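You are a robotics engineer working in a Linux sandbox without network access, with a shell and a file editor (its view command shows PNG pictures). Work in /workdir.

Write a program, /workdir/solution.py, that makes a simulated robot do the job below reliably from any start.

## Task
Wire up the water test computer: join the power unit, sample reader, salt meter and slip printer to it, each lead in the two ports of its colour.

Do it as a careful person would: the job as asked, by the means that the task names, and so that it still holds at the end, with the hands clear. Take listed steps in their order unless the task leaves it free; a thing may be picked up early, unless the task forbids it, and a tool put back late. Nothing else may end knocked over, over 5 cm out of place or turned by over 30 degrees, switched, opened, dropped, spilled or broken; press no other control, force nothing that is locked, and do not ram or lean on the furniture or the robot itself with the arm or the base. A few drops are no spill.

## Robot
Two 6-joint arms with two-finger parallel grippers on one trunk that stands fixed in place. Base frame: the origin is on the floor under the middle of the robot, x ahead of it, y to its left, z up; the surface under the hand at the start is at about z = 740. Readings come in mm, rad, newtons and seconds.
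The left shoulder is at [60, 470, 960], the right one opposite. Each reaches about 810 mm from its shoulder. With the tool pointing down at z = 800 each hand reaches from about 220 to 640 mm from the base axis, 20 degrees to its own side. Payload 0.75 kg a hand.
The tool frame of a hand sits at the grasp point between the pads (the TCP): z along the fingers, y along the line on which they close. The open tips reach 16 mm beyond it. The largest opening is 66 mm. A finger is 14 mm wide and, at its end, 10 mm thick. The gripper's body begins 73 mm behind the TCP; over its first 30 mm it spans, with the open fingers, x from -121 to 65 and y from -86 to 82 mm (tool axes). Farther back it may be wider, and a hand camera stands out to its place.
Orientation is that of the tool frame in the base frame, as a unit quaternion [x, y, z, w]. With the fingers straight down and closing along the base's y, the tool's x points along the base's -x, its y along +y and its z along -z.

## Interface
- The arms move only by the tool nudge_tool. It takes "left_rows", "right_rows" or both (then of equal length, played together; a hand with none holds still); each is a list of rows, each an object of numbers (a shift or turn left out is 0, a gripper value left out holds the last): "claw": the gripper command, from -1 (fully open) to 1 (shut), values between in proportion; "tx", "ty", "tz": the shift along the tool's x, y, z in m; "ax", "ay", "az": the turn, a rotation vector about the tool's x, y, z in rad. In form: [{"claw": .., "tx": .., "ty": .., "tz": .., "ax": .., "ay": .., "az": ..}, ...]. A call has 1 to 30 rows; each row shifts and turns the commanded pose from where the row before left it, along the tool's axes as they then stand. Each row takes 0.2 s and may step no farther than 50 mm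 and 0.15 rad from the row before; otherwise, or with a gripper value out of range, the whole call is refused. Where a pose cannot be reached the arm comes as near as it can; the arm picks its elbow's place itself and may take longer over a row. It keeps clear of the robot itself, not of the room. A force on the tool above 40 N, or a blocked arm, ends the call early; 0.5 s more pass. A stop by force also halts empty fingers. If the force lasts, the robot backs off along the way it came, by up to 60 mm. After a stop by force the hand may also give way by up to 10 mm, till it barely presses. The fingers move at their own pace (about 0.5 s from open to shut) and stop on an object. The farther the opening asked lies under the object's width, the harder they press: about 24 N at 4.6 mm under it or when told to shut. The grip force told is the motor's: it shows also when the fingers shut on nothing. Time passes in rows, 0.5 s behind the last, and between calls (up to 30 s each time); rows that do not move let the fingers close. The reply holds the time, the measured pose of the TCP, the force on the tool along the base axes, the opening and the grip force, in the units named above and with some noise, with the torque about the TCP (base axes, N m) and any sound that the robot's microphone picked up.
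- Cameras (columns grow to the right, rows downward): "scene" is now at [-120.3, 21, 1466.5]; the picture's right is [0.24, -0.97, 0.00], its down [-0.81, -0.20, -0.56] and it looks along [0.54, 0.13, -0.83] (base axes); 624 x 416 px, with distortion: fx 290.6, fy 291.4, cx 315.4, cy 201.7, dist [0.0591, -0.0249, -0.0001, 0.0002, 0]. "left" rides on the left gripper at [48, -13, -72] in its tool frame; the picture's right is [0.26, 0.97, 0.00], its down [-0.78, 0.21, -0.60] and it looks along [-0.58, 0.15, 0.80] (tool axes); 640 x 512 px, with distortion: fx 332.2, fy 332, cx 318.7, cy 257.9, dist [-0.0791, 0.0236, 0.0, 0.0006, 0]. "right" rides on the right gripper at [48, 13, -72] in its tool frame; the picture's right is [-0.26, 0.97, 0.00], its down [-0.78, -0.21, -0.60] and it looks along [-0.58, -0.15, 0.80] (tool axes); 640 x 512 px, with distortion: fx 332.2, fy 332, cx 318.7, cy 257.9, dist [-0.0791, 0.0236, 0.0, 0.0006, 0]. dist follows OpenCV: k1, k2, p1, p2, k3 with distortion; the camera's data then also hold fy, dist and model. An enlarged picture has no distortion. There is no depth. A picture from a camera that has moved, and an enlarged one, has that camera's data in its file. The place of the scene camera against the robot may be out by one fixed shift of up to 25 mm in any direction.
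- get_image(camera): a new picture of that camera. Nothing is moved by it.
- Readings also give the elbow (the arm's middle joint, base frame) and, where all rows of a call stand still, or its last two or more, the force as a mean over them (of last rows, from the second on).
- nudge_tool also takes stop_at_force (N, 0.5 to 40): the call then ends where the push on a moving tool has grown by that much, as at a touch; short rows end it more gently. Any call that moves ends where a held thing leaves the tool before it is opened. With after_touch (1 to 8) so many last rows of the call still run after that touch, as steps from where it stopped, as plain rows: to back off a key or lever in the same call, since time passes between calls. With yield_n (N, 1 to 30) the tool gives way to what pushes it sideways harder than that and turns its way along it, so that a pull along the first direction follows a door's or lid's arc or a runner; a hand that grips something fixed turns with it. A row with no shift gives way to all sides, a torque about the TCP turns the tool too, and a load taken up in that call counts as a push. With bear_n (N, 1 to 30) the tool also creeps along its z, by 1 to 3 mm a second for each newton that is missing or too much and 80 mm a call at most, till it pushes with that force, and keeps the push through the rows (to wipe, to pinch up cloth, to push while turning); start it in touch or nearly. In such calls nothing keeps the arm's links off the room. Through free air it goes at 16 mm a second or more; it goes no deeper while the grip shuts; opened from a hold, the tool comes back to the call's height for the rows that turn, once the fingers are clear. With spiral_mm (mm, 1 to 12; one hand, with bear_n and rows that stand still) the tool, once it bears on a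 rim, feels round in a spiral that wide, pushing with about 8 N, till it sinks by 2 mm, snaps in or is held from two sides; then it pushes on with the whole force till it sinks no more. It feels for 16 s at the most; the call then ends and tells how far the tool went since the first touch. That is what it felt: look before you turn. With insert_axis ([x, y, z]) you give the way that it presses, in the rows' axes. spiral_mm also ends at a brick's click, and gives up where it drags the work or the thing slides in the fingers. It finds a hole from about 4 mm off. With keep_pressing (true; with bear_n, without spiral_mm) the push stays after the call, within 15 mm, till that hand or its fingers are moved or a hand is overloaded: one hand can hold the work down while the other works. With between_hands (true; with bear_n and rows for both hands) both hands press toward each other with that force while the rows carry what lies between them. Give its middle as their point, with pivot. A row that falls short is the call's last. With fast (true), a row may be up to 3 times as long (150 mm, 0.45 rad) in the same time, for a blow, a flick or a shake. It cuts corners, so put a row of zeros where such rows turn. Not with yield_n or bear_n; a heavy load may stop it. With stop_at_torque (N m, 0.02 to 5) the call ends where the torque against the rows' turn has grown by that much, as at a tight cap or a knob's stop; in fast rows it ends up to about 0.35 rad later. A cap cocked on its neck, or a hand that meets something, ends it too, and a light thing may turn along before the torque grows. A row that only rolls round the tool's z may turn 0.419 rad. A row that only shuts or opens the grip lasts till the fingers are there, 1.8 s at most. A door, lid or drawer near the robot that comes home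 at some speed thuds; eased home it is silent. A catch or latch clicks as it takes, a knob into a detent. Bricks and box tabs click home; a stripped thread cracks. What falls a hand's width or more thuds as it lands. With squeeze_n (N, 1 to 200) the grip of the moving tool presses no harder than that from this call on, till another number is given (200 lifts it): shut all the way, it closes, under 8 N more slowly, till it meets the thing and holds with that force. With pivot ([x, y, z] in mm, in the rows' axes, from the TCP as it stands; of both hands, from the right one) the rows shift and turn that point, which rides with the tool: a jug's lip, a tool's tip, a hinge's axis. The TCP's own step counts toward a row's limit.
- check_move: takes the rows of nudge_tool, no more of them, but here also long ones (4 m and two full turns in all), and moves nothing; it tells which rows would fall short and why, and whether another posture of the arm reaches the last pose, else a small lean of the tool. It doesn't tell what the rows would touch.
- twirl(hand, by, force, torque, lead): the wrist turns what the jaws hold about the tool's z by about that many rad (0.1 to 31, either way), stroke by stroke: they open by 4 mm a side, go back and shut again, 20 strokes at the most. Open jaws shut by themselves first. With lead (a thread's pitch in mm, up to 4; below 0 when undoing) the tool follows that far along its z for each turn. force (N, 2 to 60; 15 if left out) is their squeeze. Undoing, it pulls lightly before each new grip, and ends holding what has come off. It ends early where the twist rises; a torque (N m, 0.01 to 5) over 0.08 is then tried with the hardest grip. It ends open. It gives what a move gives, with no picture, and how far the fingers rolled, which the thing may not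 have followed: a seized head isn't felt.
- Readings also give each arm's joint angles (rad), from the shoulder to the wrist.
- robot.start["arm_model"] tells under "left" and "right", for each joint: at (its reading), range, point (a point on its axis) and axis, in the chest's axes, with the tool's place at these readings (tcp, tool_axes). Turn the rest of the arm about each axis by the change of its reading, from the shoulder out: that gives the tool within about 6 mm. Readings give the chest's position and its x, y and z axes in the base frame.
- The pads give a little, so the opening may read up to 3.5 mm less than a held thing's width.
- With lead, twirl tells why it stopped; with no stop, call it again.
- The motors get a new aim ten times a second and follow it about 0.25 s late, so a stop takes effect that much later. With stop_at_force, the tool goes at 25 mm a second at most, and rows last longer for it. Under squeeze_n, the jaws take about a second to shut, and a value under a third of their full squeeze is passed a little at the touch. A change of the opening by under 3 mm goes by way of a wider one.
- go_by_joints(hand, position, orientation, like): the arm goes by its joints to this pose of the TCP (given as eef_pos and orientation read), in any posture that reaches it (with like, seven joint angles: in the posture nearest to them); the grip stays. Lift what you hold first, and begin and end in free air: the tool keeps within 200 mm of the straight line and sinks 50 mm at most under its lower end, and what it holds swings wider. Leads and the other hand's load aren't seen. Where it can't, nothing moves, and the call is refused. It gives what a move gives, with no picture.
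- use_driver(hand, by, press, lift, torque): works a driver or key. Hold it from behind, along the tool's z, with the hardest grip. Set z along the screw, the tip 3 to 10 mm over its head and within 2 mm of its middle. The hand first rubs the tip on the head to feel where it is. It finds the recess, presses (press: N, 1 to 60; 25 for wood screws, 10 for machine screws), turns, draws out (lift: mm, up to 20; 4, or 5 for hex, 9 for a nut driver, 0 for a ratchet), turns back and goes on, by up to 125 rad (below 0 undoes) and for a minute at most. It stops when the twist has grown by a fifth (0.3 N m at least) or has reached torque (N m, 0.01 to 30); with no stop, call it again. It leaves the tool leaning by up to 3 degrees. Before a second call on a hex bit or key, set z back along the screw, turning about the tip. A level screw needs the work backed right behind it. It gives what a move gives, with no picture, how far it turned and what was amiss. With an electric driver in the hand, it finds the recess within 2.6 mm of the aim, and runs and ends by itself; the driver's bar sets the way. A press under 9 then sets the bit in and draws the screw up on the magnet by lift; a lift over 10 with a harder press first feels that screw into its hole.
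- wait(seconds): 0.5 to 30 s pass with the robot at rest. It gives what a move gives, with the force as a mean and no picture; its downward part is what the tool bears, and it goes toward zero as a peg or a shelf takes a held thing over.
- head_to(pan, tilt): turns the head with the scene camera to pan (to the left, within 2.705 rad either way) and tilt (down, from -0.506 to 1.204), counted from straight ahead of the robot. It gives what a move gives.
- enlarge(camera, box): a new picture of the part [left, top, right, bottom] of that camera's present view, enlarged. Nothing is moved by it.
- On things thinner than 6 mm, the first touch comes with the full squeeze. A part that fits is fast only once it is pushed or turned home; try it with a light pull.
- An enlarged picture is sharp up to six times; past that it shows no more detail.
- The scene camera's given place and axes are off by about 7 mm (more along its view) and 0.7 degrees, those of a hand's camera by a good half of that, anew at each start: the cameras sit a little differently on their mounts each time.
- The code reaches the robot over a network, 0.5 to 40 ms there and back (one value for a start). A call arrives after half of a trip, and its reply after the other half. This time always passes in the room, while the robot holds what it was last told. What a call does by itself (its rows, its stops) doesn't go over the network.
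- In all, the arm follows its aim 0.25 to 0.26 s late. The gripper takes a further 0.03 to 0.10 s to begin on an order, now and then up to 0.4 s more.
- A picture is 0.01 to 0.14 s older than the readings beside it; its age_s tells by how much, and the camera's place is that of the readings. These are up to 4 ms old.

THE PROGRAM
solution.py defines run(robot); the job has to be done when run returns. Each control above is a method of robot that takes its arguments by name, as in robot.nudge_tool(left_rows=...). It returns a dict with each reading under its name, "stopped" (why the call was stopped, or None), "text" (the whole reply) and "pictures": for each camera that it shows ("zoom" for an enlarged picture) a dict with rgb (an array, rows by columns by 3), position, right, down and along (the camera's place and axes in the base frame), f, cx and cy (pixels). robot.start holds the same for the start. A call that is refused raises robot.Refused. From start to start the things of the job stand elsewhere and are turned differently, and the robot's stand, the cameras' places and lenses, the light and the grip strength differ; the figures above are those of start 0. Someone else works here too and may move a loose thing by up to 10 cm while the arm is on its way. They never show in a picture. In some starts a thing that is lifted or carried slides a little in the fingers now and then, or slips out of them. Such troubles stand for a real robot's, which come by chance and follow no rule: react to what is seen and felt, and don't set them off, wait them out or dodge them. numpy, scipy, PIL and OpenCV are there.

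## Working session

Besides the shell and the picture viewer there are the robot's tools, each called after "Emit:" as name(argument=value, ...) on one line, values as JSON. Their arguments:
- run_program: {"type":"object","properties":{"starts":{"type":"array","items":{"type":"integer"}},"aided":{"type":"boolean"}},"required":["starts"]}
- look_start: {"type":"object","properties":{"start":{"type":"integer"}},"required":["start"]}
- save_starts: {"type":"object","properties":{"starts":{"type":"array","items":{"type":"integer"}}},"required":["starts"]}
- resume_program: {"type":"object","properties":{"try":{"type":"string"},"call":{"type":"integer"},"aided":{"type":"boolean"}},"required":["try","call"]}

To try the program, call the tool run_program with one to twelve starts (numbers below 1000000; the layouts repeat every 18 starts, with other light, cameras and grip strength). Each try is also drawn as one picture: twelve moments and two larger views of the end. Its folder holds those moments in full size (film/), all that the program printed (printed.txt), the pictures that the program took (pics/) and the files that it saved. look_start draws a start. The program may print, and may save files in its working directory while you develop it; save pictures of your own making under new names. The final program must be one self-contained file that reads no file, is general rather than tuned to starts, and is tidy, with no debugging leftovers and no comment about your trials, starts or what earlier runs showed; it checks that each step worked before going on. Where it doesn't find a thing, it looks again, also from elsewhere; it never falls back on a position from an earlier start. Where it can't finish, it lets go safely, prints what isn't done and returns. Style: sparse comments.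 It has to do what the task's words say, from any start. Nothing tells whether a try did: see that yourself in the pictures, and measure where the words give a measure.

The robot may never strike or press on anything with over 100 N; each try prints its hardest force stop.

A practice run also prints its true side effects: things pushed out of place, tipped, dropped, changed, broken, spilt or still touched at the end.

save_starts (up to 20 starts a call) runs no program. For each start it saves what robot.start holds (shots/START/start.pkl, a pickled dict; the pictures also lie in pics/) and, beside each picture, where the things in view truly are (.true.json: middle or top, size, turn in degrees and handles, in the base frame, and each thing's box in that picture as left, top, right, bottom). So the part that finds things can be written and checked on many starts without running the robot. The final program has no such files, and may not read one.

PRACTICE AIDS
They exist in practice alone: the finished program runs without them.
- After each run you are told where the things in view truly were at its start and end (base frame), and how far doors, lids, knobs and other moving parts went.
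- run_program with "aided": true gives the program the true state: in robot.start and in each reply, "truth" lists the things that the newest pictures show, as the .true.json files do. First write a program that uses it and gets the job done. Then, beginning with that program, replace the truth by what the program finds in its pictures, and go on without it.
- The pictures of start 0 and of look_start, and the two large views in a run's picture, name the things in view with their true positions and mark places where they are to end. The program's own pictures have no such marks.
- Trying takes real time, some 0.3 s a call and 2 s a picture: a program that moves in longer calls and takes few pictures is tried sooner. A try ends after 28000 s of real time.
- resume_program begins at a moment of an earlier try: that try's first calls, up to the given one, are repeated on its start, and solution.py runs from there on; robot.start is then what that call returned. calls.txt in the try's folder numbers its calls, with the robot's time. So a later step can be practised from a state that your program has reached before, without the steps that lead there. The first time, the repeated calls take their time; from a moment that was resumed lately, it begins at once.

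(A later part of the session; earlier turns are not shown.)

```bash
cd /workdir && cat src/e_hands.py
```

```text
STAND_OFF = 50.0
HOME_GAP = 0.95
# Openings read on a plug that lies flat, and on one that lies on its side.
FLAT, ON_SIDE = (15.6, 18.0), (12.5, 15.6)
OPENING = 27
# Places along a plug at which to grip it, and the square mm of leads there that count as none.
PLACES = np.arange(-23, 32, 2.0)
CLEAR = 10.0


def grasp_frame(tilt, flip=0):
    """The tool's pose in the plug's frame."""
    return shift(-1, 0, -2.5) @ hand_axes(flip, tilt) @ shift(z=-16)


def front_edge(grasp):
    """How far forward in the plug's frame the fingers reach, up to the height of a device."""
    return apply(grasp, [[-7, 0, 16], [-28, 0, -44]])[:, 0].max()


def register(bench, arm, near):
    """Ties the arm's frame to the scene camera's by looking at a free port near this y."""
    for port in sorted((p for p in bench.ports if not p.filled), key=lambda p: abs(p.place[1, 3] - near))[:3]:
        stands = [port.place @ shift(-95, 0, 35) @ hand_axes(0, tilt) for tilt in (20, 35)]
        costs = bench.strain(arm, stands)
        if costs.min() > AWKWARD:
            continue
        arm.travel(arm.frame @ stands[int(costs[0] > costs[1] + 2)], opening=66)
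        guess = arm.frame @ port.place
        fit = fit_port(arm.look(guess[:3, 3], 70), port.colour, guess, 40, (30, 30, 30, 5, 5, 10))
        note("register", arm.side, fit.pose[:3, 3] - port.place[:3, 3], fit.support)
        if fit.support > 0.7:
            arm.frame = pose(fit.pose[:3, 3] - port.place[:3, 3])
            port.place = pose(port.place[:3, 3]) @ turn(z=heading(fit.pose))
            return


class Pick:
    """Taking one plug. Poses are in the arm's frame."""

    def __init__(self, bench, arm, colour, guess, grasp):
        self.bench, self.arm, self.colour, self.plug, self.grasp = bench, arm, colour, guess, grasp
        self.limit = max(AWKWARD, self.strain(self.at())[0]) + AWKWARD / 2

    def at(self, x=-1, y=0, z=0):
        return self.plug @ shift(x + 1, y, z) @ self.grasp

    def lying(self):
        """The plug's pose in the scene camera's frame, which knows the table's height better."""
        return on_the_table(inv(self.arm.frame) @ self.plug)

    def strain(self, *tools):
        return self.bench.strain(self.arm, self.lying() @ inv(self.plug) @ np.array(tools))

    def reaches(self, *tools):
        return self.strain(*tools) < self.limit

    def nearness(self, tool, opening):
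        """By how many mm the fingers come closer to the devices than is safe."""
        return max(self.bench.depth(apply(inv(self.arm.frame) @ tool, fingers(opening))).max() + 12, 0)

    def overhead(self):
        return shift(-self.nearness(self.at(z=55), 62)) @ self.at(z=55)

    def sight(self):
        """Finds the plug from above, and tells how many square mm of leads are in the fingers' way along it."""
        bench, arm, guess = self.bench, self.arm, self.plug
        for radius in (70, 160):
            view = arm.look(guess[:3, 3], radius)
            near = lambda p: np.linalg.norm(p - guess[:3, 3]) < 0.7 * radius and bench.on_table(apply(inv(arm.frame), p))
            found = [f for f in search_plugs(view, self.colour, near, guess) if f[0] > 0.5]
            if found:
                break
        else:
            bench.sightings.append((self.colour, self.lying(), False))
            raise Trouble(f"no {self.colour} plug lies where it was seen")
        score, plug = max(found, key=lambda f: f[0] - distance(f[1], guess) / 250)
        fit = fit_plug(view, self.colour, plug, (6, 6, 6, 4, 4, 10))
        self.plug = level(fit.pose) if fit.support > 0.4 else plug
        note("plug", self.colour, score, fit.support, to_vector(inv(guess) @ fit.pose))
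        if distance(self.plug, guess) > 45 or abs(heading(inv(guess) @ self.plug)) > 70 or not self.reaches(self.at())[0]:
            bench.sightings.append((self.colour, self.lying(), True))
            raise Trouble(f"the {self.colour} plug lies otherwise than it seemed")
        shadow = lead_shadow(view, self.colour, self.plug)
        stand = self.at(z=24)
        arm.move(shift(-self.nearness(stand, OPENING)) @ stand, opening=OPENING, rest=2)
        view = arm.look(self.plug[:3, 3], 42)
        fit = fit_plug(view, self.colour, self.plug, (3, 3, 3, 4, 5, 4))
        if fit.support > 0.4:
            self.plug = level(fit.pose)
        shadow = np.minimum(shadow, lead_shadow(view, self.colour, self.plug))
        clutter = 13 * ndimage.uniform_filter1d(shadow.sum(1), 13, 0).max(1)
        note("plug2", to_vector(inv(self.plug) @ fit.pose), fit.support, "clutter", clutter[7:63:4].astype(int).tolist())
        return np.interp(PLACES, AROUND[:, 0, 0, 0], clutter)

    def close(self, x, y=0, z=0, wider=0):
        arm, target = self.arm, self.at(x, y, z)
        for opening in OPENING + wider + 2 * abs(y) + np.array([0, 12]):
            arm.move(self.at(x, y, 24), self.at(x, y, z + 4), opening=opening, rest=1)
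            arm.move(target, rest=2)
            miss = arm.tool[:3, 3] - target[:3, 3]
            note("miss", miss)
            # A finger that lands on the plug stays 10 mm too high, one that meets the table less.
            if miss[2] < 8:
                break
        if np.any(np.abs(miss) > (2.2, 2.2, 1.3)):
            arm.move(raised(target, miss[2] * (miss[2] > 4)), rest=2)
        if arm.grip(0):
            arm.grip(opening)
            arm.move(self.at(x, y, 3))
            arm.grip(0)
        note("grip", x, y, arm.width)

    def hold(self):
        """The pads have centred the plug and squared it up."""
        off = to_vector(self.grasp @ inv(self.arm.tool) @ self.plug)
        self.arm.held = inv(self.grasp) @ from_vector(off * [1, 0, 1, 0, 1, 0])
        self.arm.taken = self.lying(), self.colour

    def let_go(self):
        self.arm.grip(30)
        self.arm.move(raised(self.arm.tool, 25), self.overhead())
        self.arm.grip(62)

    def draw_back(self, x, veer=0):
        """Slides the gripped plug out from under what lies on it."""
        ends = [self.plug @ shift(-45 * share, 30 * veer * share) @ turn(z=-25 * veer * share) for share in (1, 0.7, 0.4)]
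        tool = shift(x + 1, 0, 2) @ self.grasp
        self.plug = next((end for end in ends if self.reaches(end @ tool)[0]), self.plug)
        self.arm.move(self.plug @ tool, pace=10, free=False)

    def topple(self, side):
        """Lets a plug that lies on its side slip from a leaning hand just above the table, so that it falls flat."""
        stands = [self.plug @ shift(z=28) @ turn(x=roll * side) @ self.grasp for roll in (40, -40, 20, -20)]
        self.arm.move(self.at(z=28), *[stand for stand in stands if self.reaches(stand)[0]][:1])

    def take(self, foremost, luck):
        arm, askew, lower, towed_from, shunned = self.arm, 0, 0, None, np.zeros(len(PLACES))
        # Fingers that do not close square to the plug need more room and may hold it by its edges.
        skew, _, roll = np.abs(self.grasp[:3, 1])
        arm.travel(self.overhead(), opening=62)
        for attempt in range(7):
            clutter = self.sight()
            # Dragging near a finished lead could pull that lead out.
            hemming = self.bench.hemming(self.lying()[:3, 3])
            side, penned = (-1) ** (attempt + luck), hemming > PENNED
            no_tow = penned or towed_from is not None and distance(towed_from, self.plug) < 12
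            cost = np.maximum(clutter - CLEAR, 0) + np.abs(PLACES + 3) / 8 + (4 + 100 * no_tow) * (PLACES < -7) + shunned
            tools = [self.at(x) for x in PLACES]
            cost += np.maximum(self.strain(*tools) - AWKWARD, 0) + [(self.nearness(tool, OPENING) / 2) ** 2 for tool in tools]
            best = np.argmin(cost + 1000 * ((PLACES > foremost) | ~self.reaches(*tools)))
            x = PLACES[best]
            self.close(x, 6 * side * askew, -lower, 24 * skew)
            flat, beset = FLAT[0] <= arm.width < FLAT[1] + 24 * skew + 12 * roll, clutter[best] > 3 * CLEAR
            askew = int(arm.width > FLAT[1] and clutter[best] < CLEAR)
            short = arm.tool[2, 3] > tools[best][2, 3] + 8
            lower = min(lower + 3 * (arm.width < 3 and not short), 5)
            if flat and x >= -7 and (no_tow or not beset or attempt > 2):
                self.hold()
                self.bench.sightings = [s for s in self.bench.sightings if s[0] != self.colour or not s[2]]
                if clutter[PLACES > x].max() > 1.5 * CLEAR and not penned:
                    note("DRAW BACK")
                    self.draw_back(x)
                return
            towed_from = None
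            if x >= -7 and ON_SIDE[0] < arm.width < ON_SIDE[1]:
                note("TOPPLE")
                self.topple(side)
            elif flat or hemming < 0 and arm.width > 3 and (arm.width < FLAT[1] or attempt > 1):
                note("TOW")
                towed_from = self.plug
                self.draw_back(x, side * (beset or attempt > 1))
                shunned[:] = 0
            else:
                shunned += (np.abs(PLACES - x) < 5) * (12 * (arm.width > 3) + 50 * short)
            self.let_go()
        raise Trouble(f"the fingers did not close cleanly on the {self.colour} plug")


def lay_down(arm, spot, height=CRUISE):
    target = arm.frame @ spot @ inv(arm.held)
    arm.travel(raised(target, 10), height=height)
    arm.move(raised(target, -1.5), pace=6, free=False)
    arm.drive([arm.tool])
    arm.grip(30)
    arm.move(raised(arm.tool, 40))


class Insertion:
    """Putting the held plug into a port. Places are those of the pin's tip in the port's frame."""

    # Deeper than this, the tip is in the hole and not on the face.
    ENTERED = 4.0

    def __init__(self, bench, arm, port, grasp):
        self.bench, self.arm, self.port, self.colour, self.grasp = bench, arm, port, port.colour, grasp
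        self.place = arm.frame @ port.place
        self.length = PIN[port.colour][0]
        self.pin = shift(BODY[0] + self.length)

    def at(self, x, y=0, z=0):
        return self.place @ shift(x, y, z) @ inv(self.arm.held @ self.pin)

    def tip(self):
        return (inv(self.place) @ self.arm.tool @ self.arm.held @ self.pin)[:3, 3]

    def find_port(self):
        """Looks for the port, which may have shifted and turned, from one stand after another."""
        arm, fits = self.arm, []
        for side, radius, reach in ((0, 50, 16), (15, 80, 28), (-15, 80, 28)):
            if side:
                arm.move(self.at(-STAND_OFF, side, -14))
            view = arm.look(self.place[:3, 3], radius)
            view.hide_plug(arm.tool @ arm.held, self.colour)
            for yaw in (0, -15, 15):
                fits.append(fit_port(view, self.colour, self.place @ turn(z=yaw), reach, (reach, reach, reach, 3, 3, 6)))
                note("port", to_vector(inv(self.place) @ fits[-1].pose), fits[-1].support, fits[-1].count)
                if fits[-1].support > 0.85 and fits[-1].count > 60:
                    return fits[-1].pose
        best = max(fits, key=lambda fit: fit.support * min(fit.count, 70))
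        if best.support < 0.55:
            raise Trouble(f"{self.port} is not where it was seen")
        return best.pose

    def find_held(self):
        """Finds how the plug sits in the fingers, from lower down if it merges with the disc behind it."""
        arm, found = self.arm, [(0.45, self.arm.held)]
        for lower in (False, True):
            if lower:
                arm.move(self.at(-STAND_OFF - 15, 0, -17))
            plug = arm.tool @ arm.held
            fit = fit_held(arm.look(plug[:3, 3], 36), self.colour, plug, search=lower)
            note("held", to_vector(inv(plug) @ fit.pose), fit.support, fit.count)
            found.append((fit.support, inv(arm.tool) @ fit.pose))
            if fit.support > 0.78:
                break
        return max(found, key=lambda f: f[0])[1]

    def approach(self, height):
        """Goes to the stand-off, and checks there that the plug can go in as it is held."""
        arm, port = self.arm, self.port
        arm.travel(self.at(-STAND_OFF, 0, -5), height=height)
        arm.held = self.find_held()
        self.place = self.find_port()
        port.place = pose(port.place[:3, 3]) @ turn(z=heading(self.place))
        off = to_vector(self.grasp @ arm.held)
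        strain = self.bench.strain(arm, port.place @ inv(level(self.place)) @ self.at(self.length))[0]
        # Seen from behind, a plug hides its port.
        tilt = np.degrees(np.arcsin(arm.held[2, 0]))
        askew = max(-off[2] / 7, abs(off[4]) / 0.3, (tilt - 38) / 15) > 1 + port.failures / 4
        note("front edge", front_edge(inv(arm.held)))
        if askew or strain > (2 + port.failures) * AWKWARD or front_edge(inv(arm.held)) > BODY[0] - 2:
            raise Trouble(f"the {self.colour} plug sits badly in the fingers")

    def sight(self):
        """Renews the places of plug and port from one picture of both."""
        arm, gap = self.arm, -self.tip()[0]
        view = arm.look(apply(self.place, [-16 - gap / 2, 0, 0]), 34 + gap / 2)
        plug = arm.tool @ arm.held
        fit = fit_held(view, self.colour, plug)
        if fit.support < 0.4:
            fit = fit_held(view, self.colour, plug, search=True)
        slid = distance(plug @ self.pin, fit.pose @ self.pin)
        note("held", to_vector(inv(plug) @ fit.pose), fit.support, fit.count, slid)
        if fit.support > 0.7 and slid > 1.2:
            arm.held = inv(arm.tool) @ fit.pose
        view.hide_plug(arm.tool @ arm.held, self.colour)
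        fit = fit_port(view, self.colour, self.place, 5, (4, 4, 4, 2, 2, 2), 20)
        note("near", to_vector(inv(self.place) @ fit.pose), fit.support, fit.count, "tip", to_vector(inv(fit.pose) @ arm.tool @ arm.held @ self.pin))
        if fit.support < 0.7:
            wide = fit_port(view, self.colour, self.place, 16, (10, 16, 16, 2, 2, 2))
            note("wide", to_vector(inv(self.place) @ wide.pose), wide.support, wide.count)
            fit = wide if wide.support > 0.85 else fit
        if fit.support > 0.55:
            self.place = fit.pose

    def push(self, x, y, z, force=0):
        """A stretched arm's own friction may trip the force stop, which does no harm here."""
        try:
            if force:
                self.arm.press(self.at(x, y, z), force * self.place[:3, 0])
            else:
                self.arm.move(self.at(x, y, z), pace=3, rest=2, free=False)
        except Trouble:
            if self.arm.held is None:
                raise

    def enter(self, width):
        """Presses the pin lightly on the face and steers it round the mouth till it goes in."""
        trim, last = np.array([0, 0.4]), np.inf
        for step, aim in enumerate(np.vstack([np.zeros((3, 2)), width * ring(7)[[2, 4, 6, 1, 3, 5, 0]] * [1, 1.3]])):
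            x, *across = self.tip()
            if x > min(self.length - 4, 6.5):
                return
            if x < max(self.ENTERED - 0.8, last + 0.3):
                trim = np.clip(0.7 * trim + 0.6 * (aim - across), -3, 3) if step else trim
                across = aim + trim
            self.push(max(x, 0.5) + min(3.4 + 0.3 * step, 5), *across)
            last = x
            note("enter", self.tip(), self.arm.force)

    def seat(self, tries=6):
        """Pushes on along the hole, harder and rocking at each stall, till the plug has snapped in and is home."""
        arm, stalls, after, line = self.arm, 0, 0, self.tip()[1:]
        while stalls < tries and after < 2:
            x, *across = self.tip()
            if x > self.length + 5 + 2 * arm.snapped or after and x > self.length + 2.5:
                break
            if np.abs(across - line).max() > 4 and not arm.snapped:
                break
            after += arm.snapped
            y, z = across if arm.snapped else (across + line) / 2
            rock = (stalls > 1 and not arm.snapped) * (-1) ** stalls
            self.push(x + 1, y + 0.6 * rock, z, force=8 + stalls * (1 if arm.snapped else 2))
            note("seat", self.tip(), arm.force, arm.snapped)
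            stalls += self.tip()[0] < x + 1.0 and not arm.snapped

    def release(self):
        arm = self.arm
        self.port.filled = True
        arm.drive([arm.tool])
        arm.grip(30)
        arm.move(raised(arm.tool, 45))

    def run(self, height):
        arm = self.arm
        self.approach(height)
        for attempt in range(3):
            for x in (-22, -8, -1):
                arm.move(self.at(x, 0, 0.3), pace=8, rest=2)
                self.sight()
            arm.snapped = False
            self.enter(0.7 + 0.55 * attempt)
            self.sight()
            if self.tip()[0] > self.ENTERED and np.abs(self.tip()[1:]).max() < 4:
                self.seat()
            if arm.snapped:
                drift = self.place[:3, 3] - (arm.frame @ self.port.place)[:3, 3]
                arm.frame = pose(np.clip(drift / 2, -3, 3)) @ arm.frame
                self.port.insertion = self
                return self.release()
            note("BACK OUT")
            depth, *across = self.tip()
            # A pin that stalled this early was still on the face, which is farther off than it looked.
            if self.ENTERED < depth < self.ENTERED + 3:
                self.pin = self.pin @ shift(2 - depth)
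            self.push(-6, *across)
        raise Trouble(f"the plug did not snap into {self.port}")

    def gap(self, back=0, height=50):
        """Looks from above how far the plug stands off the face, which may have shifted and turned; and how sure that is."""
        arm = self.arm
        for radius, reach, yaws in ((45, 10, [0]), (90, 45, range(-24, 25, 8)), (45, 10, [0, -5, 5])):
            plug = self.place @ shift(-BODY[0])
            stand = plug @ shift(-back) @ self.grasp
            arm.travel(raised(stand, 50), opening=62)
            if back:
                arm.move(raised(stand, height))
            view = arm.look(plug[:3, 3], radius)
            fits = [fit_seated(view, self.colour, self.place @ turn(z=yaw), reach) for yaw in yaws]
            rim, fit = max(fits, key=lambda pair: pair[0].support + pair[1].support)
            gap = max(front_gap(view, rim.pose), -(inv(rim.pose) @ fit.pose)[0, 3] - BODY[0])
            note("inspect", str(self.port), "gap", gap, rim.support, rim.count, fit.support, to_vector(inv(self.place) @ rim.pose), to_vector(inv(rim.pose) @ fit.pose)[1:], height)
            if rim.support > 0.7:
                self.place = pose(rim.pose[:3, 3]) @ turn(z=heading(rim.pose) - heading(self.place)) @ pose(axes=self.place[:3, :3])
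            if rim.support > 0.8 and radius < 90:
                return gap, fit.support
        raise Trouble(f"{self.port} is not where it was")

    def inspect(self):
        """Looks whether the plug is still home. If not, presses it home, or takes it away if it hangs by its pin."""
        arm = self.arm
        for attempt in range(3):
            gap, support = self.gap()
            if gap < HOME_GAP + 0.25 * attempt or attempt == 2:
                return gap < HOME_GAP + 0.5
            self.gap(14, 18)
            hangs = gap > 4.5 and support < 0.45
            pick = Pick(self.bench, arm, self.colour, self.place @ shift(-BODY[0] - min(gap, 8)), self.grasp)
            pick.close(-3 + 2 * attempt, z=-9 if hangs else -3, wider=7)
            if not FLAT[0] <= arm.width < FLAT[1] + 0.5 + 4 * hangs:
                self.port.filled = arm.width > 3 or support > 0.5
                pick.let_go()
                if not self.port.filled:
                    return False
                continue
            self.port.filled = arm.snapped = False
            pick.hold()
            if hangs:
                raise Trouble(f"the plug hung out of {self.port}")
            self.seat(4 + 2 * attempt)
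            self.release()


def recover(bench, arm):
    """Lays down whatever is held, clear of devices and leads, and parks the arm."""
    try:
        if arm.held is not None:
            plug = inv(arm.frame) @ level(arm.tool @ arm.held)
            back = shift(min(0, -75 - bench.depth(plug[:3, 3])))
            arm.move(back @ arm.tool, pace=8)
            spots, costs, _ = bench.clear_spots(*arm.taken)
            costs += (distance(spots, on_the_table(shift(-30) @ back @ plug)) / 45) ** 2
            costs += (wrap(heading(spots) - heading(plug)) / 30) ** 2 + bench.strain(arm, spots @ inv(arm.held))
            lay_down(arm, spots[np.argmin(costs)])
    except Trouble:
        pass
    for _ in range(3):
        try:
            arm.grip(34)
            return arm.park()
        except Trouble:
            continue
```

```bash
cd /workdir && cat src/f_job.py src/d_bench.py
```

```text
AWKWARD = 10.0
PORT_TILTS = (14, 20, 26, 32, 38, 44)
RELAY_TILTS = (-15, -7, 0, 14, 20, 26, 38)
# A plug that intrudes by more mm than this is moved out of the way.
IN_THE_WAY = 22.0


class Job:
    def __init__(self, robot):
        self.arms = [Arm(robot, side) for side in ("left", "right")]
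        self.bench = Bench(robot, self.arms)
        self.order, self.doubtful, self.uppers = [], [], []
        self.untanglings = 0
        self.faults = (Trouble, robot.Refused, ValueError, IndexError, cv2.error)

    def cost(self, arm, tools):
        cost = self.bench.strain(arm, tools)
        return cost + 100 * (cost > AWKWARD)

    def direct_ways(self, plugs, port):
        """Each arm and grasp, with what it costs to take each of these plugs straight to the port."""
        for arm, tilt in itertools.product(self.arms, PORT_TILTS):
            grasp = grasp_frame(tilt)
            tools = [port.place @ shift(-gap) @ grasp for gap in (BODY[0], STAND_OFF + 25)]
            at_port = self.cost(arm, tools).max() + excess((arm.stretch(arm.frame @ tools[0]) - 0.85) / 0.035)
            if at_port < 150:
                yield at_port + self.cost(arm, plugs @ grasp) + ((tilt - 22) / 16) ** 2, arm, grasp

    def onward(self, plugs, port):
        return np.min([np.full(len(plugs), 300)] + [way[0] for way in self.direct_ways(plugs, port)], 0)

    def intrusion(self, port, points):
        """By how many mm this port's plug, lying at these points, is in the way of the plugs that go in before it."""
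        earlier = self.order[:self.order.index(port)]
        worst = self.bench.intrusion(earlier, points)
        for first in (p for p in earlier if p.colour == port.colour):
            # On the wrong side of its other end, a lead would loop over itself.
            x, y = np.moveaxis(points[..., :2] - first.place[:2, 3], -1, 0)
            worst = np.maximum(worst, SIDE_ROOM + x / 4 - y * np.sign(port.place[1, 3] - first.place[1, 3]))
        return worst

    def relay_grasps(self, plug, limit):
        """Arms and grasps that reach the plug. Close to the plate the fingers may also lean or turn away from it."""
        twists = [(0, 0)] + [(-25, 0), (25, 0), (0, -30), (0, 30)] * int(plug[0, 3] < PLATE_FRONT + 75)
        found = []
        for arm, tilt, flip, (roll, skew) in itertools.product(self.arms, RELAY_TILTS, (0, 180), twists):
            grasp = turn(roll, 0, skew) @ grasp_frame(tilt, flip)
            cost = np.min(self.cost(arm, [plug @ grasp, plug @ shift(8) @ grasp]) + [0, 4])
            if cost < limit:
                found.append((cost + ((tilt - 14) / 16) ** 2 + flip / 90 + (abs(roll) + abs(skew)) / 6, arm, grasp, flip))
        return sorted(found, key=lambda f: f[0])[:24]

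    def relay_ways(self, port, wish):
        """Each arm and grasp, with the best spot to lay the port's plug down at and the cost of that."""
        plug = port.plug
        spots, costs, swept = self.bench.clear_spots(plug, port.colour)
        for end in (p.place if p.filled else p.plug for p in self.bench.ports_of(port.colour) if p is not port):
            costs += 0 if end is None else excess((distance(spots, end) - LEAD + 100) / 20)
        costs += distance(spots, plug) / 150
        # A plug stays as it is laid only if it points away from its lead.
        ahead, aside, _ = apply(inv(plug), spots[:, :3, 3]).T
        bearing = heading(plug) + np.degrees(np.arctan2(aside, 130 + np.maximum(ahead, 0)))
        twist = wrap(bearing - heading(spots))
        costs += excess((np.abs(twist) - 25) / 25)
        if wish:
            intrusion = self.intrusion(port, spots[:, :3, 3])
            costs += wish(spots) + 14 * swept + np.minimum(excess(intrusion / 7), 6 + np.abs(intrusion) / 6)
        else:
            costs += swept + np.clip(self.bench.hemming(spots[:, :3, 3]) - PENNED, 0, 30) / 10
            costs += sum(np.maximum(45 - distance(spots, tried), 0) / 3 for tried in port.relays)
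        best = np.argsort(costs)[:1500 if wish else 3500]
        spots, costs = spots[best], costs[best]
        sprung = spots @ np.array([turn(z=angle) for angle in np.clip(0.7 * twist[best], -25, 25)])
        onward = np.maximum(self.onward(spots, port), np.minimum(self.onward(sprung, port), 7))
        costs += np.minimum(onward / 3, 3) if wish else onward
        best = np.argsort(costs)[:1500]
        spots, costs = spots[best], costs[best]
        for at_plug, arm, grasp, flip in self.relay_grasps(plug, 100 + (0 if wish else 3 * AWKWARD)):
            swing = np.abs(wrap(heading(spots) + flip) - wrap(heading(plug) + flip))
            total = costs + 2 * self.cost(arm, spots @ grasp) + 300 * (swing > 160)
            yield at_plug + total.min() + 6 + 5 * len(port.relays), arm, grasp, spots[np.argmin(total)]

    def plan(self, port, wish=None):
        """How to take the port's plug to the port or, with a wish, to the spot on the table that costs least by it.

        Gives the port, the arm, its grasp, and the spot if the plug is to be laid down; None if no arm reaches.
        """
        plug = port.plug
        ways = [] if wish else [(cost[0], arm, grasp, None) for cost, arm, grasp in self.direct_ways(plug[None], port)
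                                if cost[0] < 100 + 3 * AWKWARD]
        if min((way[0] for way in ways), default=np.inf) > 7 or port.failures > 2:
            ways += self.relay_ways(port, wish)
        luck = np.random.default_rng(port.failures)
        ways.sort(key=lambda way: way[0] + luck.uniform(0, 2 * port.failures))
        for cost, arm, grasp, spot in ways[:10]:
            goal = port.place @ shift(-BODY[0]) if spot is None else spot
            start, end = (arm.frame @ T @ grasp for T in (plug, goal))
            if arm.can_follow([raised(start, 60), start, raised(start, 60), raised(end, 30), end]):
                note("plan", str(port), plug, arm.side, "tilt", np.degrees(np.arcsin(grasp[0, 2])), "cost", cost, "spot", spot, "wish" if wish else "")
                port.relays += [spot] * (spot is not None and not wish)
                port.failures += spot is not None and len(port.relays) > 3
                port.waits += bool(wish)
                return port, arm, grasp, spot
        return None

    def carrying_height(self, port):
        """Lifted high, a lead that is in at its other end does not sweep the table, but it lifts what lies across it."""
        other, = (p for p in self.bench.ports_of(port.colour) if p is not port)
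        across = self.bench.hemming(other.place[:3, 3]) > SIDE_ROOM and self.bench.hemming(port.plug[:3, 3]) < PENNED
        return HIGH if other.filled and not across else CRUISE

    def carry(self, port, arm, grasp, spot):
        try:
            if port.failures and spot is None:
                register(self.bench, arm, port.place[1, 3])
            foremost = BODY[0] - 7.5 - front_edge(grasp) if spot is None else 9
            Pick(self.bench, arm, port.colour, arm.frame @ port.plug, grasp).take(foremost, port.failures)
            if spot is None:
                Insertion(self.bench, arm, port, grasp).run(self.carrying_height(port))
            else:
                lay_down(arm, spot, self.carrying_height(port))
                port.last_plug = spot
        except self.faults:
            port.failures += 1
            raise

    def assign(self, colour):
        """Gives the open ports of a colour their plugs, and tells both ports, the one nearer to the plugs first."""
        plugs = self.bench.loose[colour]
        near, far = sorted(self.bench.ports_of(colour), key=lambda p: (not p.filled, sum(distance(p.place, T) ** 2 for T in plugs)))
        side = np.sign(far.place[1, 3] - near.place[1, 3])
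        skip = near.filled or len(plugs) == 1 and distance(far.last_plug, plugs[0]) < distance(near.last_plug, plugs[0])
        plugs = [None] * int(skip) + sorted(plugs, key=lambda T: side * T[1, 3] - 0.3 * T[0, 3]) + [None] * 2
        for port, plug in zip((near, far), plugs):
            port.plug, port.last_plug = plug, port.last_plug if plug is None else plug
        return near, far

    def arrange(self):
        """Gives each port its turn.

        The inner devices' leads go in at one end first and are completed last. In between, the outer leads
        are laid across them one after the other, so that no loose plug has to be taken from under a lead.
        """
        bench = self.bench
        middle = np.mean([p.place[1, 3] for p in bench.ports if p.on_computer])
        pairs = sorted((self.assign(c) for c in COLOURS if bench.ports_of(c)), key=lambda pair: max(abs(p.place[1, 3] - middle) for p in pair))

        def hindrance(pair):
            others = [p.plug[:3, 3] for outer in pairs[2:] for p in outer if p not in pair and p.plug is not None]
            return (-sum(p.filled for p in pair), sum(p.plug is None for p in pair),
                    max(bench.intrusion(pair, np.reshape(others, (-1, 3))), default=0))

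        order = [near for near, _ in pairs[:2]] + [p for pair in sorted(pairs[2:], key=hindrance) for p in pair]
        order += [far for _, far in pairs[1::-1]]
        self.order = sorted(order, key=lambda p: 0 if p.filled else p.failures // 3)

    def toward(self, port):
        """The next move toward plugging this port: first the plugs that are in its way are moved off."""
        later = [p for p in self.order[self.order.index(port) + 1:] if p.plug is not None and p.waits + p.failures < 4]
        for other in sorted(later, key=lambda p: p.colour != port.colour):
            own = [p for p in self.order[:self.order.index(other)] if p.colour == port.colour]
            in_way = lambda T: self.intrusion(other, T[:3, 3]) if other.colour == port.colour else self.bench.intrusion(own, T[:3, 3])
            if in_way(other.plug) > IN_THE_WAY:
                move = self.plan(other, lambda spots: 0)
                if move and in_way(move[-1]) < in_way(other.plug) - IN_THE_WAY:
                    return move
                note("not moved", str(other), in_way(other.plug))
        return self.plan(port)

    def far_pair(self):
        """The inner ports of the two leads that end up wide apart: hooked together, these would not reach."""
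        for left, right in itertools.permutations(filter(None, map(self.bench.ports_of, COLOURS)), 2):
            if left[0].place[1, 3] - right[1].place[1, 3] > 100:
                return left[0], right[1]
        return ()

    def untangle(self, left, right):
        """The move that takes the upper of two crossed leads off the lower, if they are crossed."""
        if left.plug is None or right.plug is None or self.untanglings > 8:
            return None
        self.untanglings += 1
        if left.plug[0, 3] > right.plug[0, 3]:
            overlap = (inv(left.plug) @ right.plug)[1, 3]
        else:
            overlap = -(inv(right.plug) @ left.plug)[1, 3]
        if not self.uppers and self.untanglings < 3:
            plausible = lambda count: overlap > -20 if count % 2 else overlap <= 0
            uppers = self.bench.crossings((left.colour, right.colour), (left.plug, right.plug), plausible)
            crossed = overlap + 20 * (len(uppers) % 2) > 0
            # The black lead is seen more surely where it lies on top.
            self.uppers = sorted(uppers, key=lambda colour: colour != "black")[:1] if crossed else uppers[:2]
        else:
            crossed = overlap > 0
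            self.uppers = self.uppers if len(self.uppers) % 2 == crossed else self.uppers[1:]
        uppers = self.uppers
        note("untangle", uppers, overlap)
        if not crossed and len(set(uppers)) < 2:
            self.untanglings = np.inf
            return None
        upper, lower = (right, left) if uppers[:1] == [right.colour] else (left, right)
        side = 1 if (upper is left) == crossed else -1
        if crossed and len(set(uppers)) < 2 and side * (upper.place[1, 3] - lower.plug[1, 3]) > 40:
            return self.toward(upper)
        beyond = lambda spots: side * (inv(lower.plug) @ spots)[..., 1, 3]
        outer, = (p for p in self.bench.ports_of(upper.colour) if p is not upper)
        if crossed and outer.plug is not None and beyond(outer.plug) < 100 and outer.waits < 3:
            return self.plan(outer, lambda spots: excess((130 - beyond(spots)) / 4))
        return self.plan(upper, lambda spots: ((beyond(spots) - 55) / 7) ** 2)

    def next_move(self):
        self.bench.survey()
        self.arrange()
        port = next((p for p in self.order if p.plug is not None and p.failures < 10), None)
        if port is None:
            return None
        pair = self.far_pair()
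        move = port in pair and self.untangle(*pair) or self.toward(port)
        if move is None:
            port.failures += 1
            raise Trouble(f"no arm reaches the {port.colour} plug")
        return move

    def plug_in(self):
        idle = 0
        for _ in range(70):
            try:
                move = self.next_move()
                if move:
                    self.carry(*move)
            except self.faults as trouble:
                print(f"Trouble: {trouble}.")
                if not isinstance(trouble, Trouble): note("EXCEPTION", __import__("traceback").format_exc())
                self.clear_hands()
                continue
            idle = 0 if move else idle + 1
            if idle:
                self.bench.sightings = []
            if idle > 2 or idle and all(p.filled for p in self.bench.ports):
                return

    def clear_hands(self):
        for arm in self.arms:
            recover(self.bench, arm)

    def inspect(self):
        """Goes over all plugs that are in, since a tug on a lead loosens a plug without a sound."""
        self.doubtful = []
        for arm in self.arms:
            for port in sorted(self.bench.ports, key=lambda p: arm.sign * p.place[1, 3]):
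                try:
                    if port.filled and port.insertion.arm is arm and not port.insertion.inspect():
                        self.doubtful.append(port)
                except self.faults as trouble:
                    print(f"Trouble: {trouble}.")
                    if not isinstance(trouble, Trouble): note("EXCEPTION", __import__("traceback").format_exc())
                    self.doubtful.append(port)
                    recover(self.bench, arm)
            recover(self.bench, arm)
        return not self.doubtful

    def work(self):
        bench = self.bench
        for arm in self.arms:
            arm.park()
        for arm in self.arms:
            arm.calibrate()
            arm.park()
        bench.find_ports()
        for arm in self.arms:
            register(bench, arm, 190 * arm.sign)
            arm.park()
        for _ in range(3):
            self.plug_in()
            if self.inspect():
                return

    def report(self):
        missing = [str(p) for p in self.bench.ports if not p.filled or p in self.doubtful]
        missing += [f"the {c} ports (not found)" for c in COLOURS if not self.bench.ports_of(c)]
        print("Not done: no plug is surely home in " + ", ".join(missing) + "." if missing else "All four leads are plugged in.")


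def run(robot):
    job = Job(robot)
    try:
        job.work()
    except job.faults as trouble:
        print(f"Trouble: {trouble}.")
        if not isinstance(trouble, Trouble): note("EXCEPTION", __import__("traceback").format_exc())
    job.clear_hands()
    job.report()


LEAD, SIDE_ROOM, PENNED = 440.0, 55.0, 40.0
# How far before the devices a plug still lies safely on the table.
DEEPEST = 225.0


class Port:
    def __init__(self, colour, place):
        self.colour, self.place = colour, place
        self.on_computer = self.filled = False
        self.failures = self.waits = 0
        # Spots where its plug was laid down to be gripped anew.
        self.relays = []
        self.plug = self.insertion = None
        self.last_plug = place

    def __str__(self):
        return f"the {self.colour} port of the {'computer' if self.on_computer else DEVICES[self.colour]}"


class Bench:
    """What the cameras show of ports and leads, in the scene camera's frame."""

    def __init__(self, robot, arms):
        self.robot, self.arms = robot, arms
        self.ports, self.views, self.loose = [], [], {}
        # What the hand cameras saw from close by: (colour, pose, whether a plug lay there).
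        self.sightings = []

    def ports_of(self, colour):
        return sorted((p for p in self.ports if p.colour == colour), key=lambda p: p.place[1, 3])

    def depth(self, points):
        """How far behind the devices' faces these points lie."""
        xs, ys = np.transpose([p.place[:2, 3] for p in self.ports])
        return points[..., 0] - xs[np.argmin(np.abs(points[..., 1:2] - ys), -1)]

    def on_table(self, points):
        ys, depth = [p.place[1, 3] for p in self.ports], self.depth(points)
        return (depth < -18) & (depth > -360) & (points[..., 1] > min(ys) - 170) & (points[..., 1] < max(ys) + 200)

    def intrusion(self, ports, points):
        """By how many mm a plug lying at these points is in the way of leads in these ports."""
        worst = np.full(points.shape[:-1], -SIDE_ROOM)
        for colour in {p.colour for p in ports}:
            ends = np.array([p.place[:2, 3] for p in ports if p.colour == colour])
            (x, y), half = ends.mean(0), np.ptp(ends[:, 1]) / 2
            aside = np.abs(points[..., 1] - y)
            # A lead that is in at both ends hangs as half an ellipse.
            bow = (2 * LEAD / np.pi - half) * np.sqrt(np.maximum(1 - (aside / (half + 45)) ** 2, 0)) * (half > 0)
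            worst = np.maximum(worst, np.minimum(half + SIDE_ROOM - aside, 85 + np.maximum(bow, 80) - x + points[..., 0]))
        return worst

    def hemming(self, point):
        """By how many mm a plug lying there is within the reach of finished leads."""
        return self.intrusion([port for port in self.ports if all(p.filled for p in self.ports_of(port.colour))], point)

    def crowding(self, tools):
        """How close the hand comes to table, devices and seated plugs in these tool poses."""
        body = apply(tools, HAND)
        room = body[..., 2] - TABLE - 12
        for port in self.ports:
            x, y = np.moveaxis(body[..., :2] - port.place[:2, 3], -1, 0)
            half, top = (50, COMPUTER_TOP) if port.on_computer else (80, DEVICE_TOP[port.colour])
            top = np.where(port.on_computer & (x > 95), 1020, np.minimum(top, 845 + x))
            room = np.where((np.abs(y) < half) & (x > -10), np.minimum(room, body[..., 2] - top), room)
            if port.filled:
                room = np.where((np.abs(y) < 32) & (x > -55), np.minimum(room, body[..., 2] - 785), room)
        return excess((15 - room.min(1)) / 5) + excess((self.depth(apply(tools, fingers(30))).max(1) + 8) / 2.5)

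    def scene_views(self, x, ys=(390, 30, -330), half=(84, 56)):
        for arm in self.arms:
            arm.park()
        middles = self.scene.project([[x, y, TABLE] for y in ys])
        boxes = np.clip(np.hstack([middles - half, middles + half]), 0, np.tile(self.scene.size, 2))
        return [View(self.robot.enlarge(camera="scene", box=[int(v) for v in box])["pictures"]["zoom"]) for box in boxes]

    def hand_views(self, stands):
        """Views from above the table's near side, from each (sideways offset, tilt) of each arm."""
        views = []
        for arm in self.arms:
            for y, tilt in stands:
                arm.move(pose((285, y * arm.sign, 935)) @ hand_axes(0, tilt), pace=45, opening=66)
                views.append(arm.look(arm.tool[:3, 3], 500))
                views[-1].camera = inv(arm.frame) @ views[-1].camera
                views[-1].hide_plate(30)
            arm.park()
        return views

    def find_ports(self):
        found, views = {}, []
        for attempt in range(4):
            if attempt < 3:
                self.robot.head_to(pan=0.03 + 0.05 * attempt, tilt=0.95 - 0.04 * attempt)
                self.scene = View(self.robot.get_image(camera="scene")["pictures"]["scene"])
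                views += self.scene_views(520) if attempt == 0 else self.scene_views(540, range(-450, 600, 200), (60, 40))
            else:
                views += self.hand_views(((400, 0), (200, 0)))
            found = {c: distinct([f for view in views for f in search_ports(view, c) if f[0] > 0.85], 70) for c in COLOURS}
            if all(len(pair) >= 2 for pair in found.values()):
                break
        self.ports = [Port(c, place) for c, pair in found.items() if len(pair) >= 2 for _, place in pair[:2]]
        if not self.ports:
            raise Trouble("no pair of ports was found")
        middle = np.median([p.place[1, 3] for p in self.ports])
        for colour in {p.colour for p in self.ports}:
            min(self.ports_of(colour), key=lambda p: abs(p.place[1, 3] - middle)).on_computer = True
        self.set_lanes()
        note("ports", [p.place for p in self.ports])

    def set_lanes(self):
        for arm in self.arms:
            arm.front = min(p.place[0, 3] for p in self.ports) + arm.frame[0, 3]

    def check_ports(self):
        """Follows ports that have moved, and notices plugs that have come out."""
        for colour in COLOURS:
            free = distinct([f for view in self.views for f in search_ports(view, colour)], 30)
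            for port in self.ports_of(colour):
                score, place = max((f for f in free if distance(f[1], port.place) < 125), key=lambda f: f[0], default=(0, None))
                if port.filled and score > 0.96: note("filled port scores", str(port), score)
                if score > 1.1:
                    if port.filled: note("CAME OUT", str(port))
                    port.filled = False
                    if distance(place, port.place) > 6:
                        note("PORT MOVED", str(port), place)
                        port.place = pose(place[:3, 3], port.place[:3, :3])

    def find_plugs(self, views, colour):
        seated = [p.place[:3, 3] for p in self.ports_of(colour) if p.filled]
        allowed = lambda p: self.on_table(p) and all(np.linalg.norm(p - end) < 560 for end in seated)
        astray = lambda plug: max(min(distance(plug, p.place) for p in self.ports_of(colour)) - 300, 0) / 1000
        found = distinct([(score - astray(plug), plug) for view in views for score, plug in search_plugs(view, colour, allowed)], 28)
        for seen_colour, seen, there in self.sightings:
            for k, (score, plug) in enumerate(found):
                if seen_colour == colour and distance(seen, plug) < 20:
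                    found[k] = (max(score, 0.75), seen) if there else (score - 0.2, plug)
        return sorted(found, key=lambda f: -f[0])

    def verify(self, colour, plug):
        """Has a hand camera look at what may be a plug."""
        self.sightings.append((colour, plug, False))
        view = self.view_of(plug[:3, 3], 110)
        view.hide_plate(30)
        found = search_plugs(view, colour, lambda p: np.linalg.norm(p - plug[:3, 3]) < 55)
        note("verify", colour, plug, found[:2])
        if found and found[0][0] > 0.52:
            self.sightings[-1] = colour, pose(plug[:3, 3], found[0][1][:3, :3]), True

    def survey(self):
        """Looks the bench over; where plugs are missing, the hands look too."""
        self.views = self.scene_views(np.median([p.place[0, 3] for p in self.ports]) - 105)
        for view in self.views:
            view.hide_plate(-12)
        self.check_ports()
        self.set_lanes()
        extra = []
        for colour in COLOURS:
            wanted = sum(not p.filled for p in self.ports_of(colour))
            found = self.find_plugs(self.views, colour) if wanted else []
            for score, plug in found[:wanted + 1]:
                known = any(c == colour and distance(seen, plug) < 20 for c, seen, _ in self.sightings)
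                if score <= 0.7 and not known and sum(s > 0.7 for s, _ in found) < wanted:
                    self.verify(colour, plug)
                    found = self.find_plugs(self.views, colour)
            if sum(score > 0.7 for score, _ in found) < wanted:
                extra = extra or self.hand_views(((400, -25), (140, -25)))
                found = self.find_plugs(self.views + extra, colour)
            if wanted: note("loose", colour, found[:3])
            self.loose[colour] = [plug for score, plug in found[:wanted] if score > 0.5]

    def strain(self, arm, tools):
        """How awkward these tool poses are; beyond AWKWARD they are not to be tried."""
        tools = np.reshape(tools, (-1, 4, 4))
        return arm.strain(arm.frame @ tools) + self.crowding(tools)

    def view_of(self, point, radius=500):
        """A hand camera's view that has this point of the table clear of the fingers and of the plate."""
        stands = []
        for arm, yaw, tilt, away in itertools.product(self.arms, range(-60, 61, 20), range(-55, -14, 10), (220, 260, 300)):
            axes = hand_axes(yaw, tilt)
            tool = pose(point - apply(axes @ arm.mount, away * unit(np.array([0, -0.42, 1])))) @ axes
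            x, _, z = (tool @ arm.mount)[:3, 3]
            nearest = x - (x - PLATE_FRONT) * (z - TABLE) / (z - PLATE_UNDERSIDE)
            cost = 3 * self.strain(arm, tool)[0] + excess((nearest + 70 - point[0]) / 15) + (300 - away) / 40 + abs(yaw) / 60
            stands.append((cost, arm, arm.frame @ tool))
        stands.sort(key=lambda stand: stand[0])
        for cost, arm, tool in stands[:10]:
            if arm.can_follow([tool]):
                note("stand", point, cost, arm.side, tool, np.degrees(np.arcsin(np.hypot(*tool[:2, 2]))))
                arm.move(tool, pace=45, opening=66)
                view = arm.look(apply(arm.frame, point), radius)
                view.camera = inv(arm.frame) @ view.camera
                arm.park()
                return view
        raise Trouble("no hand camera reaches over the leads")

    def crossings(self, pair, plugs, plausible):
        """The upper colour at each crossing of two leads behind these plugs, the nearest to the plugs first."""
        bright, dark = sorted(pair, key=lambda colour: colour == "black")
        middle, best = np.mean([plug[:3, 3] for plug in plugs], 0), []
        for back in (170, 90):
            view = self.view_of(np.mean([apply(plug, [-back, 0, 0]) for plug in plugs], 0))
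            gaps = search_gaps(view, bright, dark, self.on_table)
            found = [(dark, gap) for gap in gaps]
            found += [(bright, place) for place in search_crossings(view, bright, dark, self.on_table)
                      if all(np.linalg.norm(place - gap) > 35 for gap in gaps)]
            note("crossings", found)
            if found and plausible(len(found)):
                best = found
                break
            best = best or found
        return [upper for upper, place in sorted(best, key=lambda f: np.linalg.norm(f[1] - middle))]

    def clear_spots(self, plug, colour):
        """Poses at which this plug could be laid down, how much is in the way at each, and over how much it would be swept."""
        seen = {c: np.max([table_map(view, view.likeness(c)) for view in self.views], 0) > 0.6 for c in COLOURS}
        x, y, _ = np.moveaxis(apply(inv(plug), MAP), -1, 0)
        own = seen.pop(colour) & ((np.abs(y) > 40 - 0.25 * x) | (x > 40))
        back = np.median([p.place[0, 3] for p in self.ports]) - MAP[..., 0]
        taken = np.any([own, *seen.values()], 0) & self.on_table(MAP) & (back < DEEPEST + 45)
        room = map_distance(taken)
        room_at = lambda points: sample_at(room, (points[..., 1::-1] - MAP[0, 0, 1::-1]) / MAP_STEP)
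        in_reach = (back < DEEPEST) & (MAP[..., 0] + min(arm.frame[0, 3] for arm in self.arms) > PLATE_FRONT + 48)
        places = MAP[::8, ::12][in_reach[::8, ::12]] * [1, 1, 0] + [0, 0, TABLE + BODY[2]]
        places = places[(self.depth(places) < -65) & self.on_table(places + [0, 120, 0]) & self.on_table(places - [0, 120, 0])]
        # Other leads that the plug, or its lead behind it, would be swept over.
        ways = np.stack([np.linspace(apply(plug, [-back, 0, 0]), places - [0.3 * back, 0, 0], 60) for back in (0, 50, 100)], 1)
        over = np.any((room_at(ways) < 4) & (np.linalg.norm(ways - ways[0], axis=-1) > 12), 0).sum(0)
        spots = np.tile([turn(z=yaw) for yaw in range(-90, 91, 18)], (len(places), 1, 1, 1))
        spots[..., :3, 3] = places[:, None]
        over, spots = np.repeat(over, spots.shape[1]), spots.reshape(-1, 4, 4)
        along = apply(spots, np.array([[x, 0, 0] for x in (-16, -4, 8, 22)], float))
        others = [other for plugs in self.loose.values() for other in plugs if distance(other, plug) > 20]
        close = sum(excess((62 - distance(spots, other)) / 7) for other in others)
        return spots, excess((30 - room_at(along).min(1)) / 8) + close + (heading(spots) / 35) ** 2, over
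```

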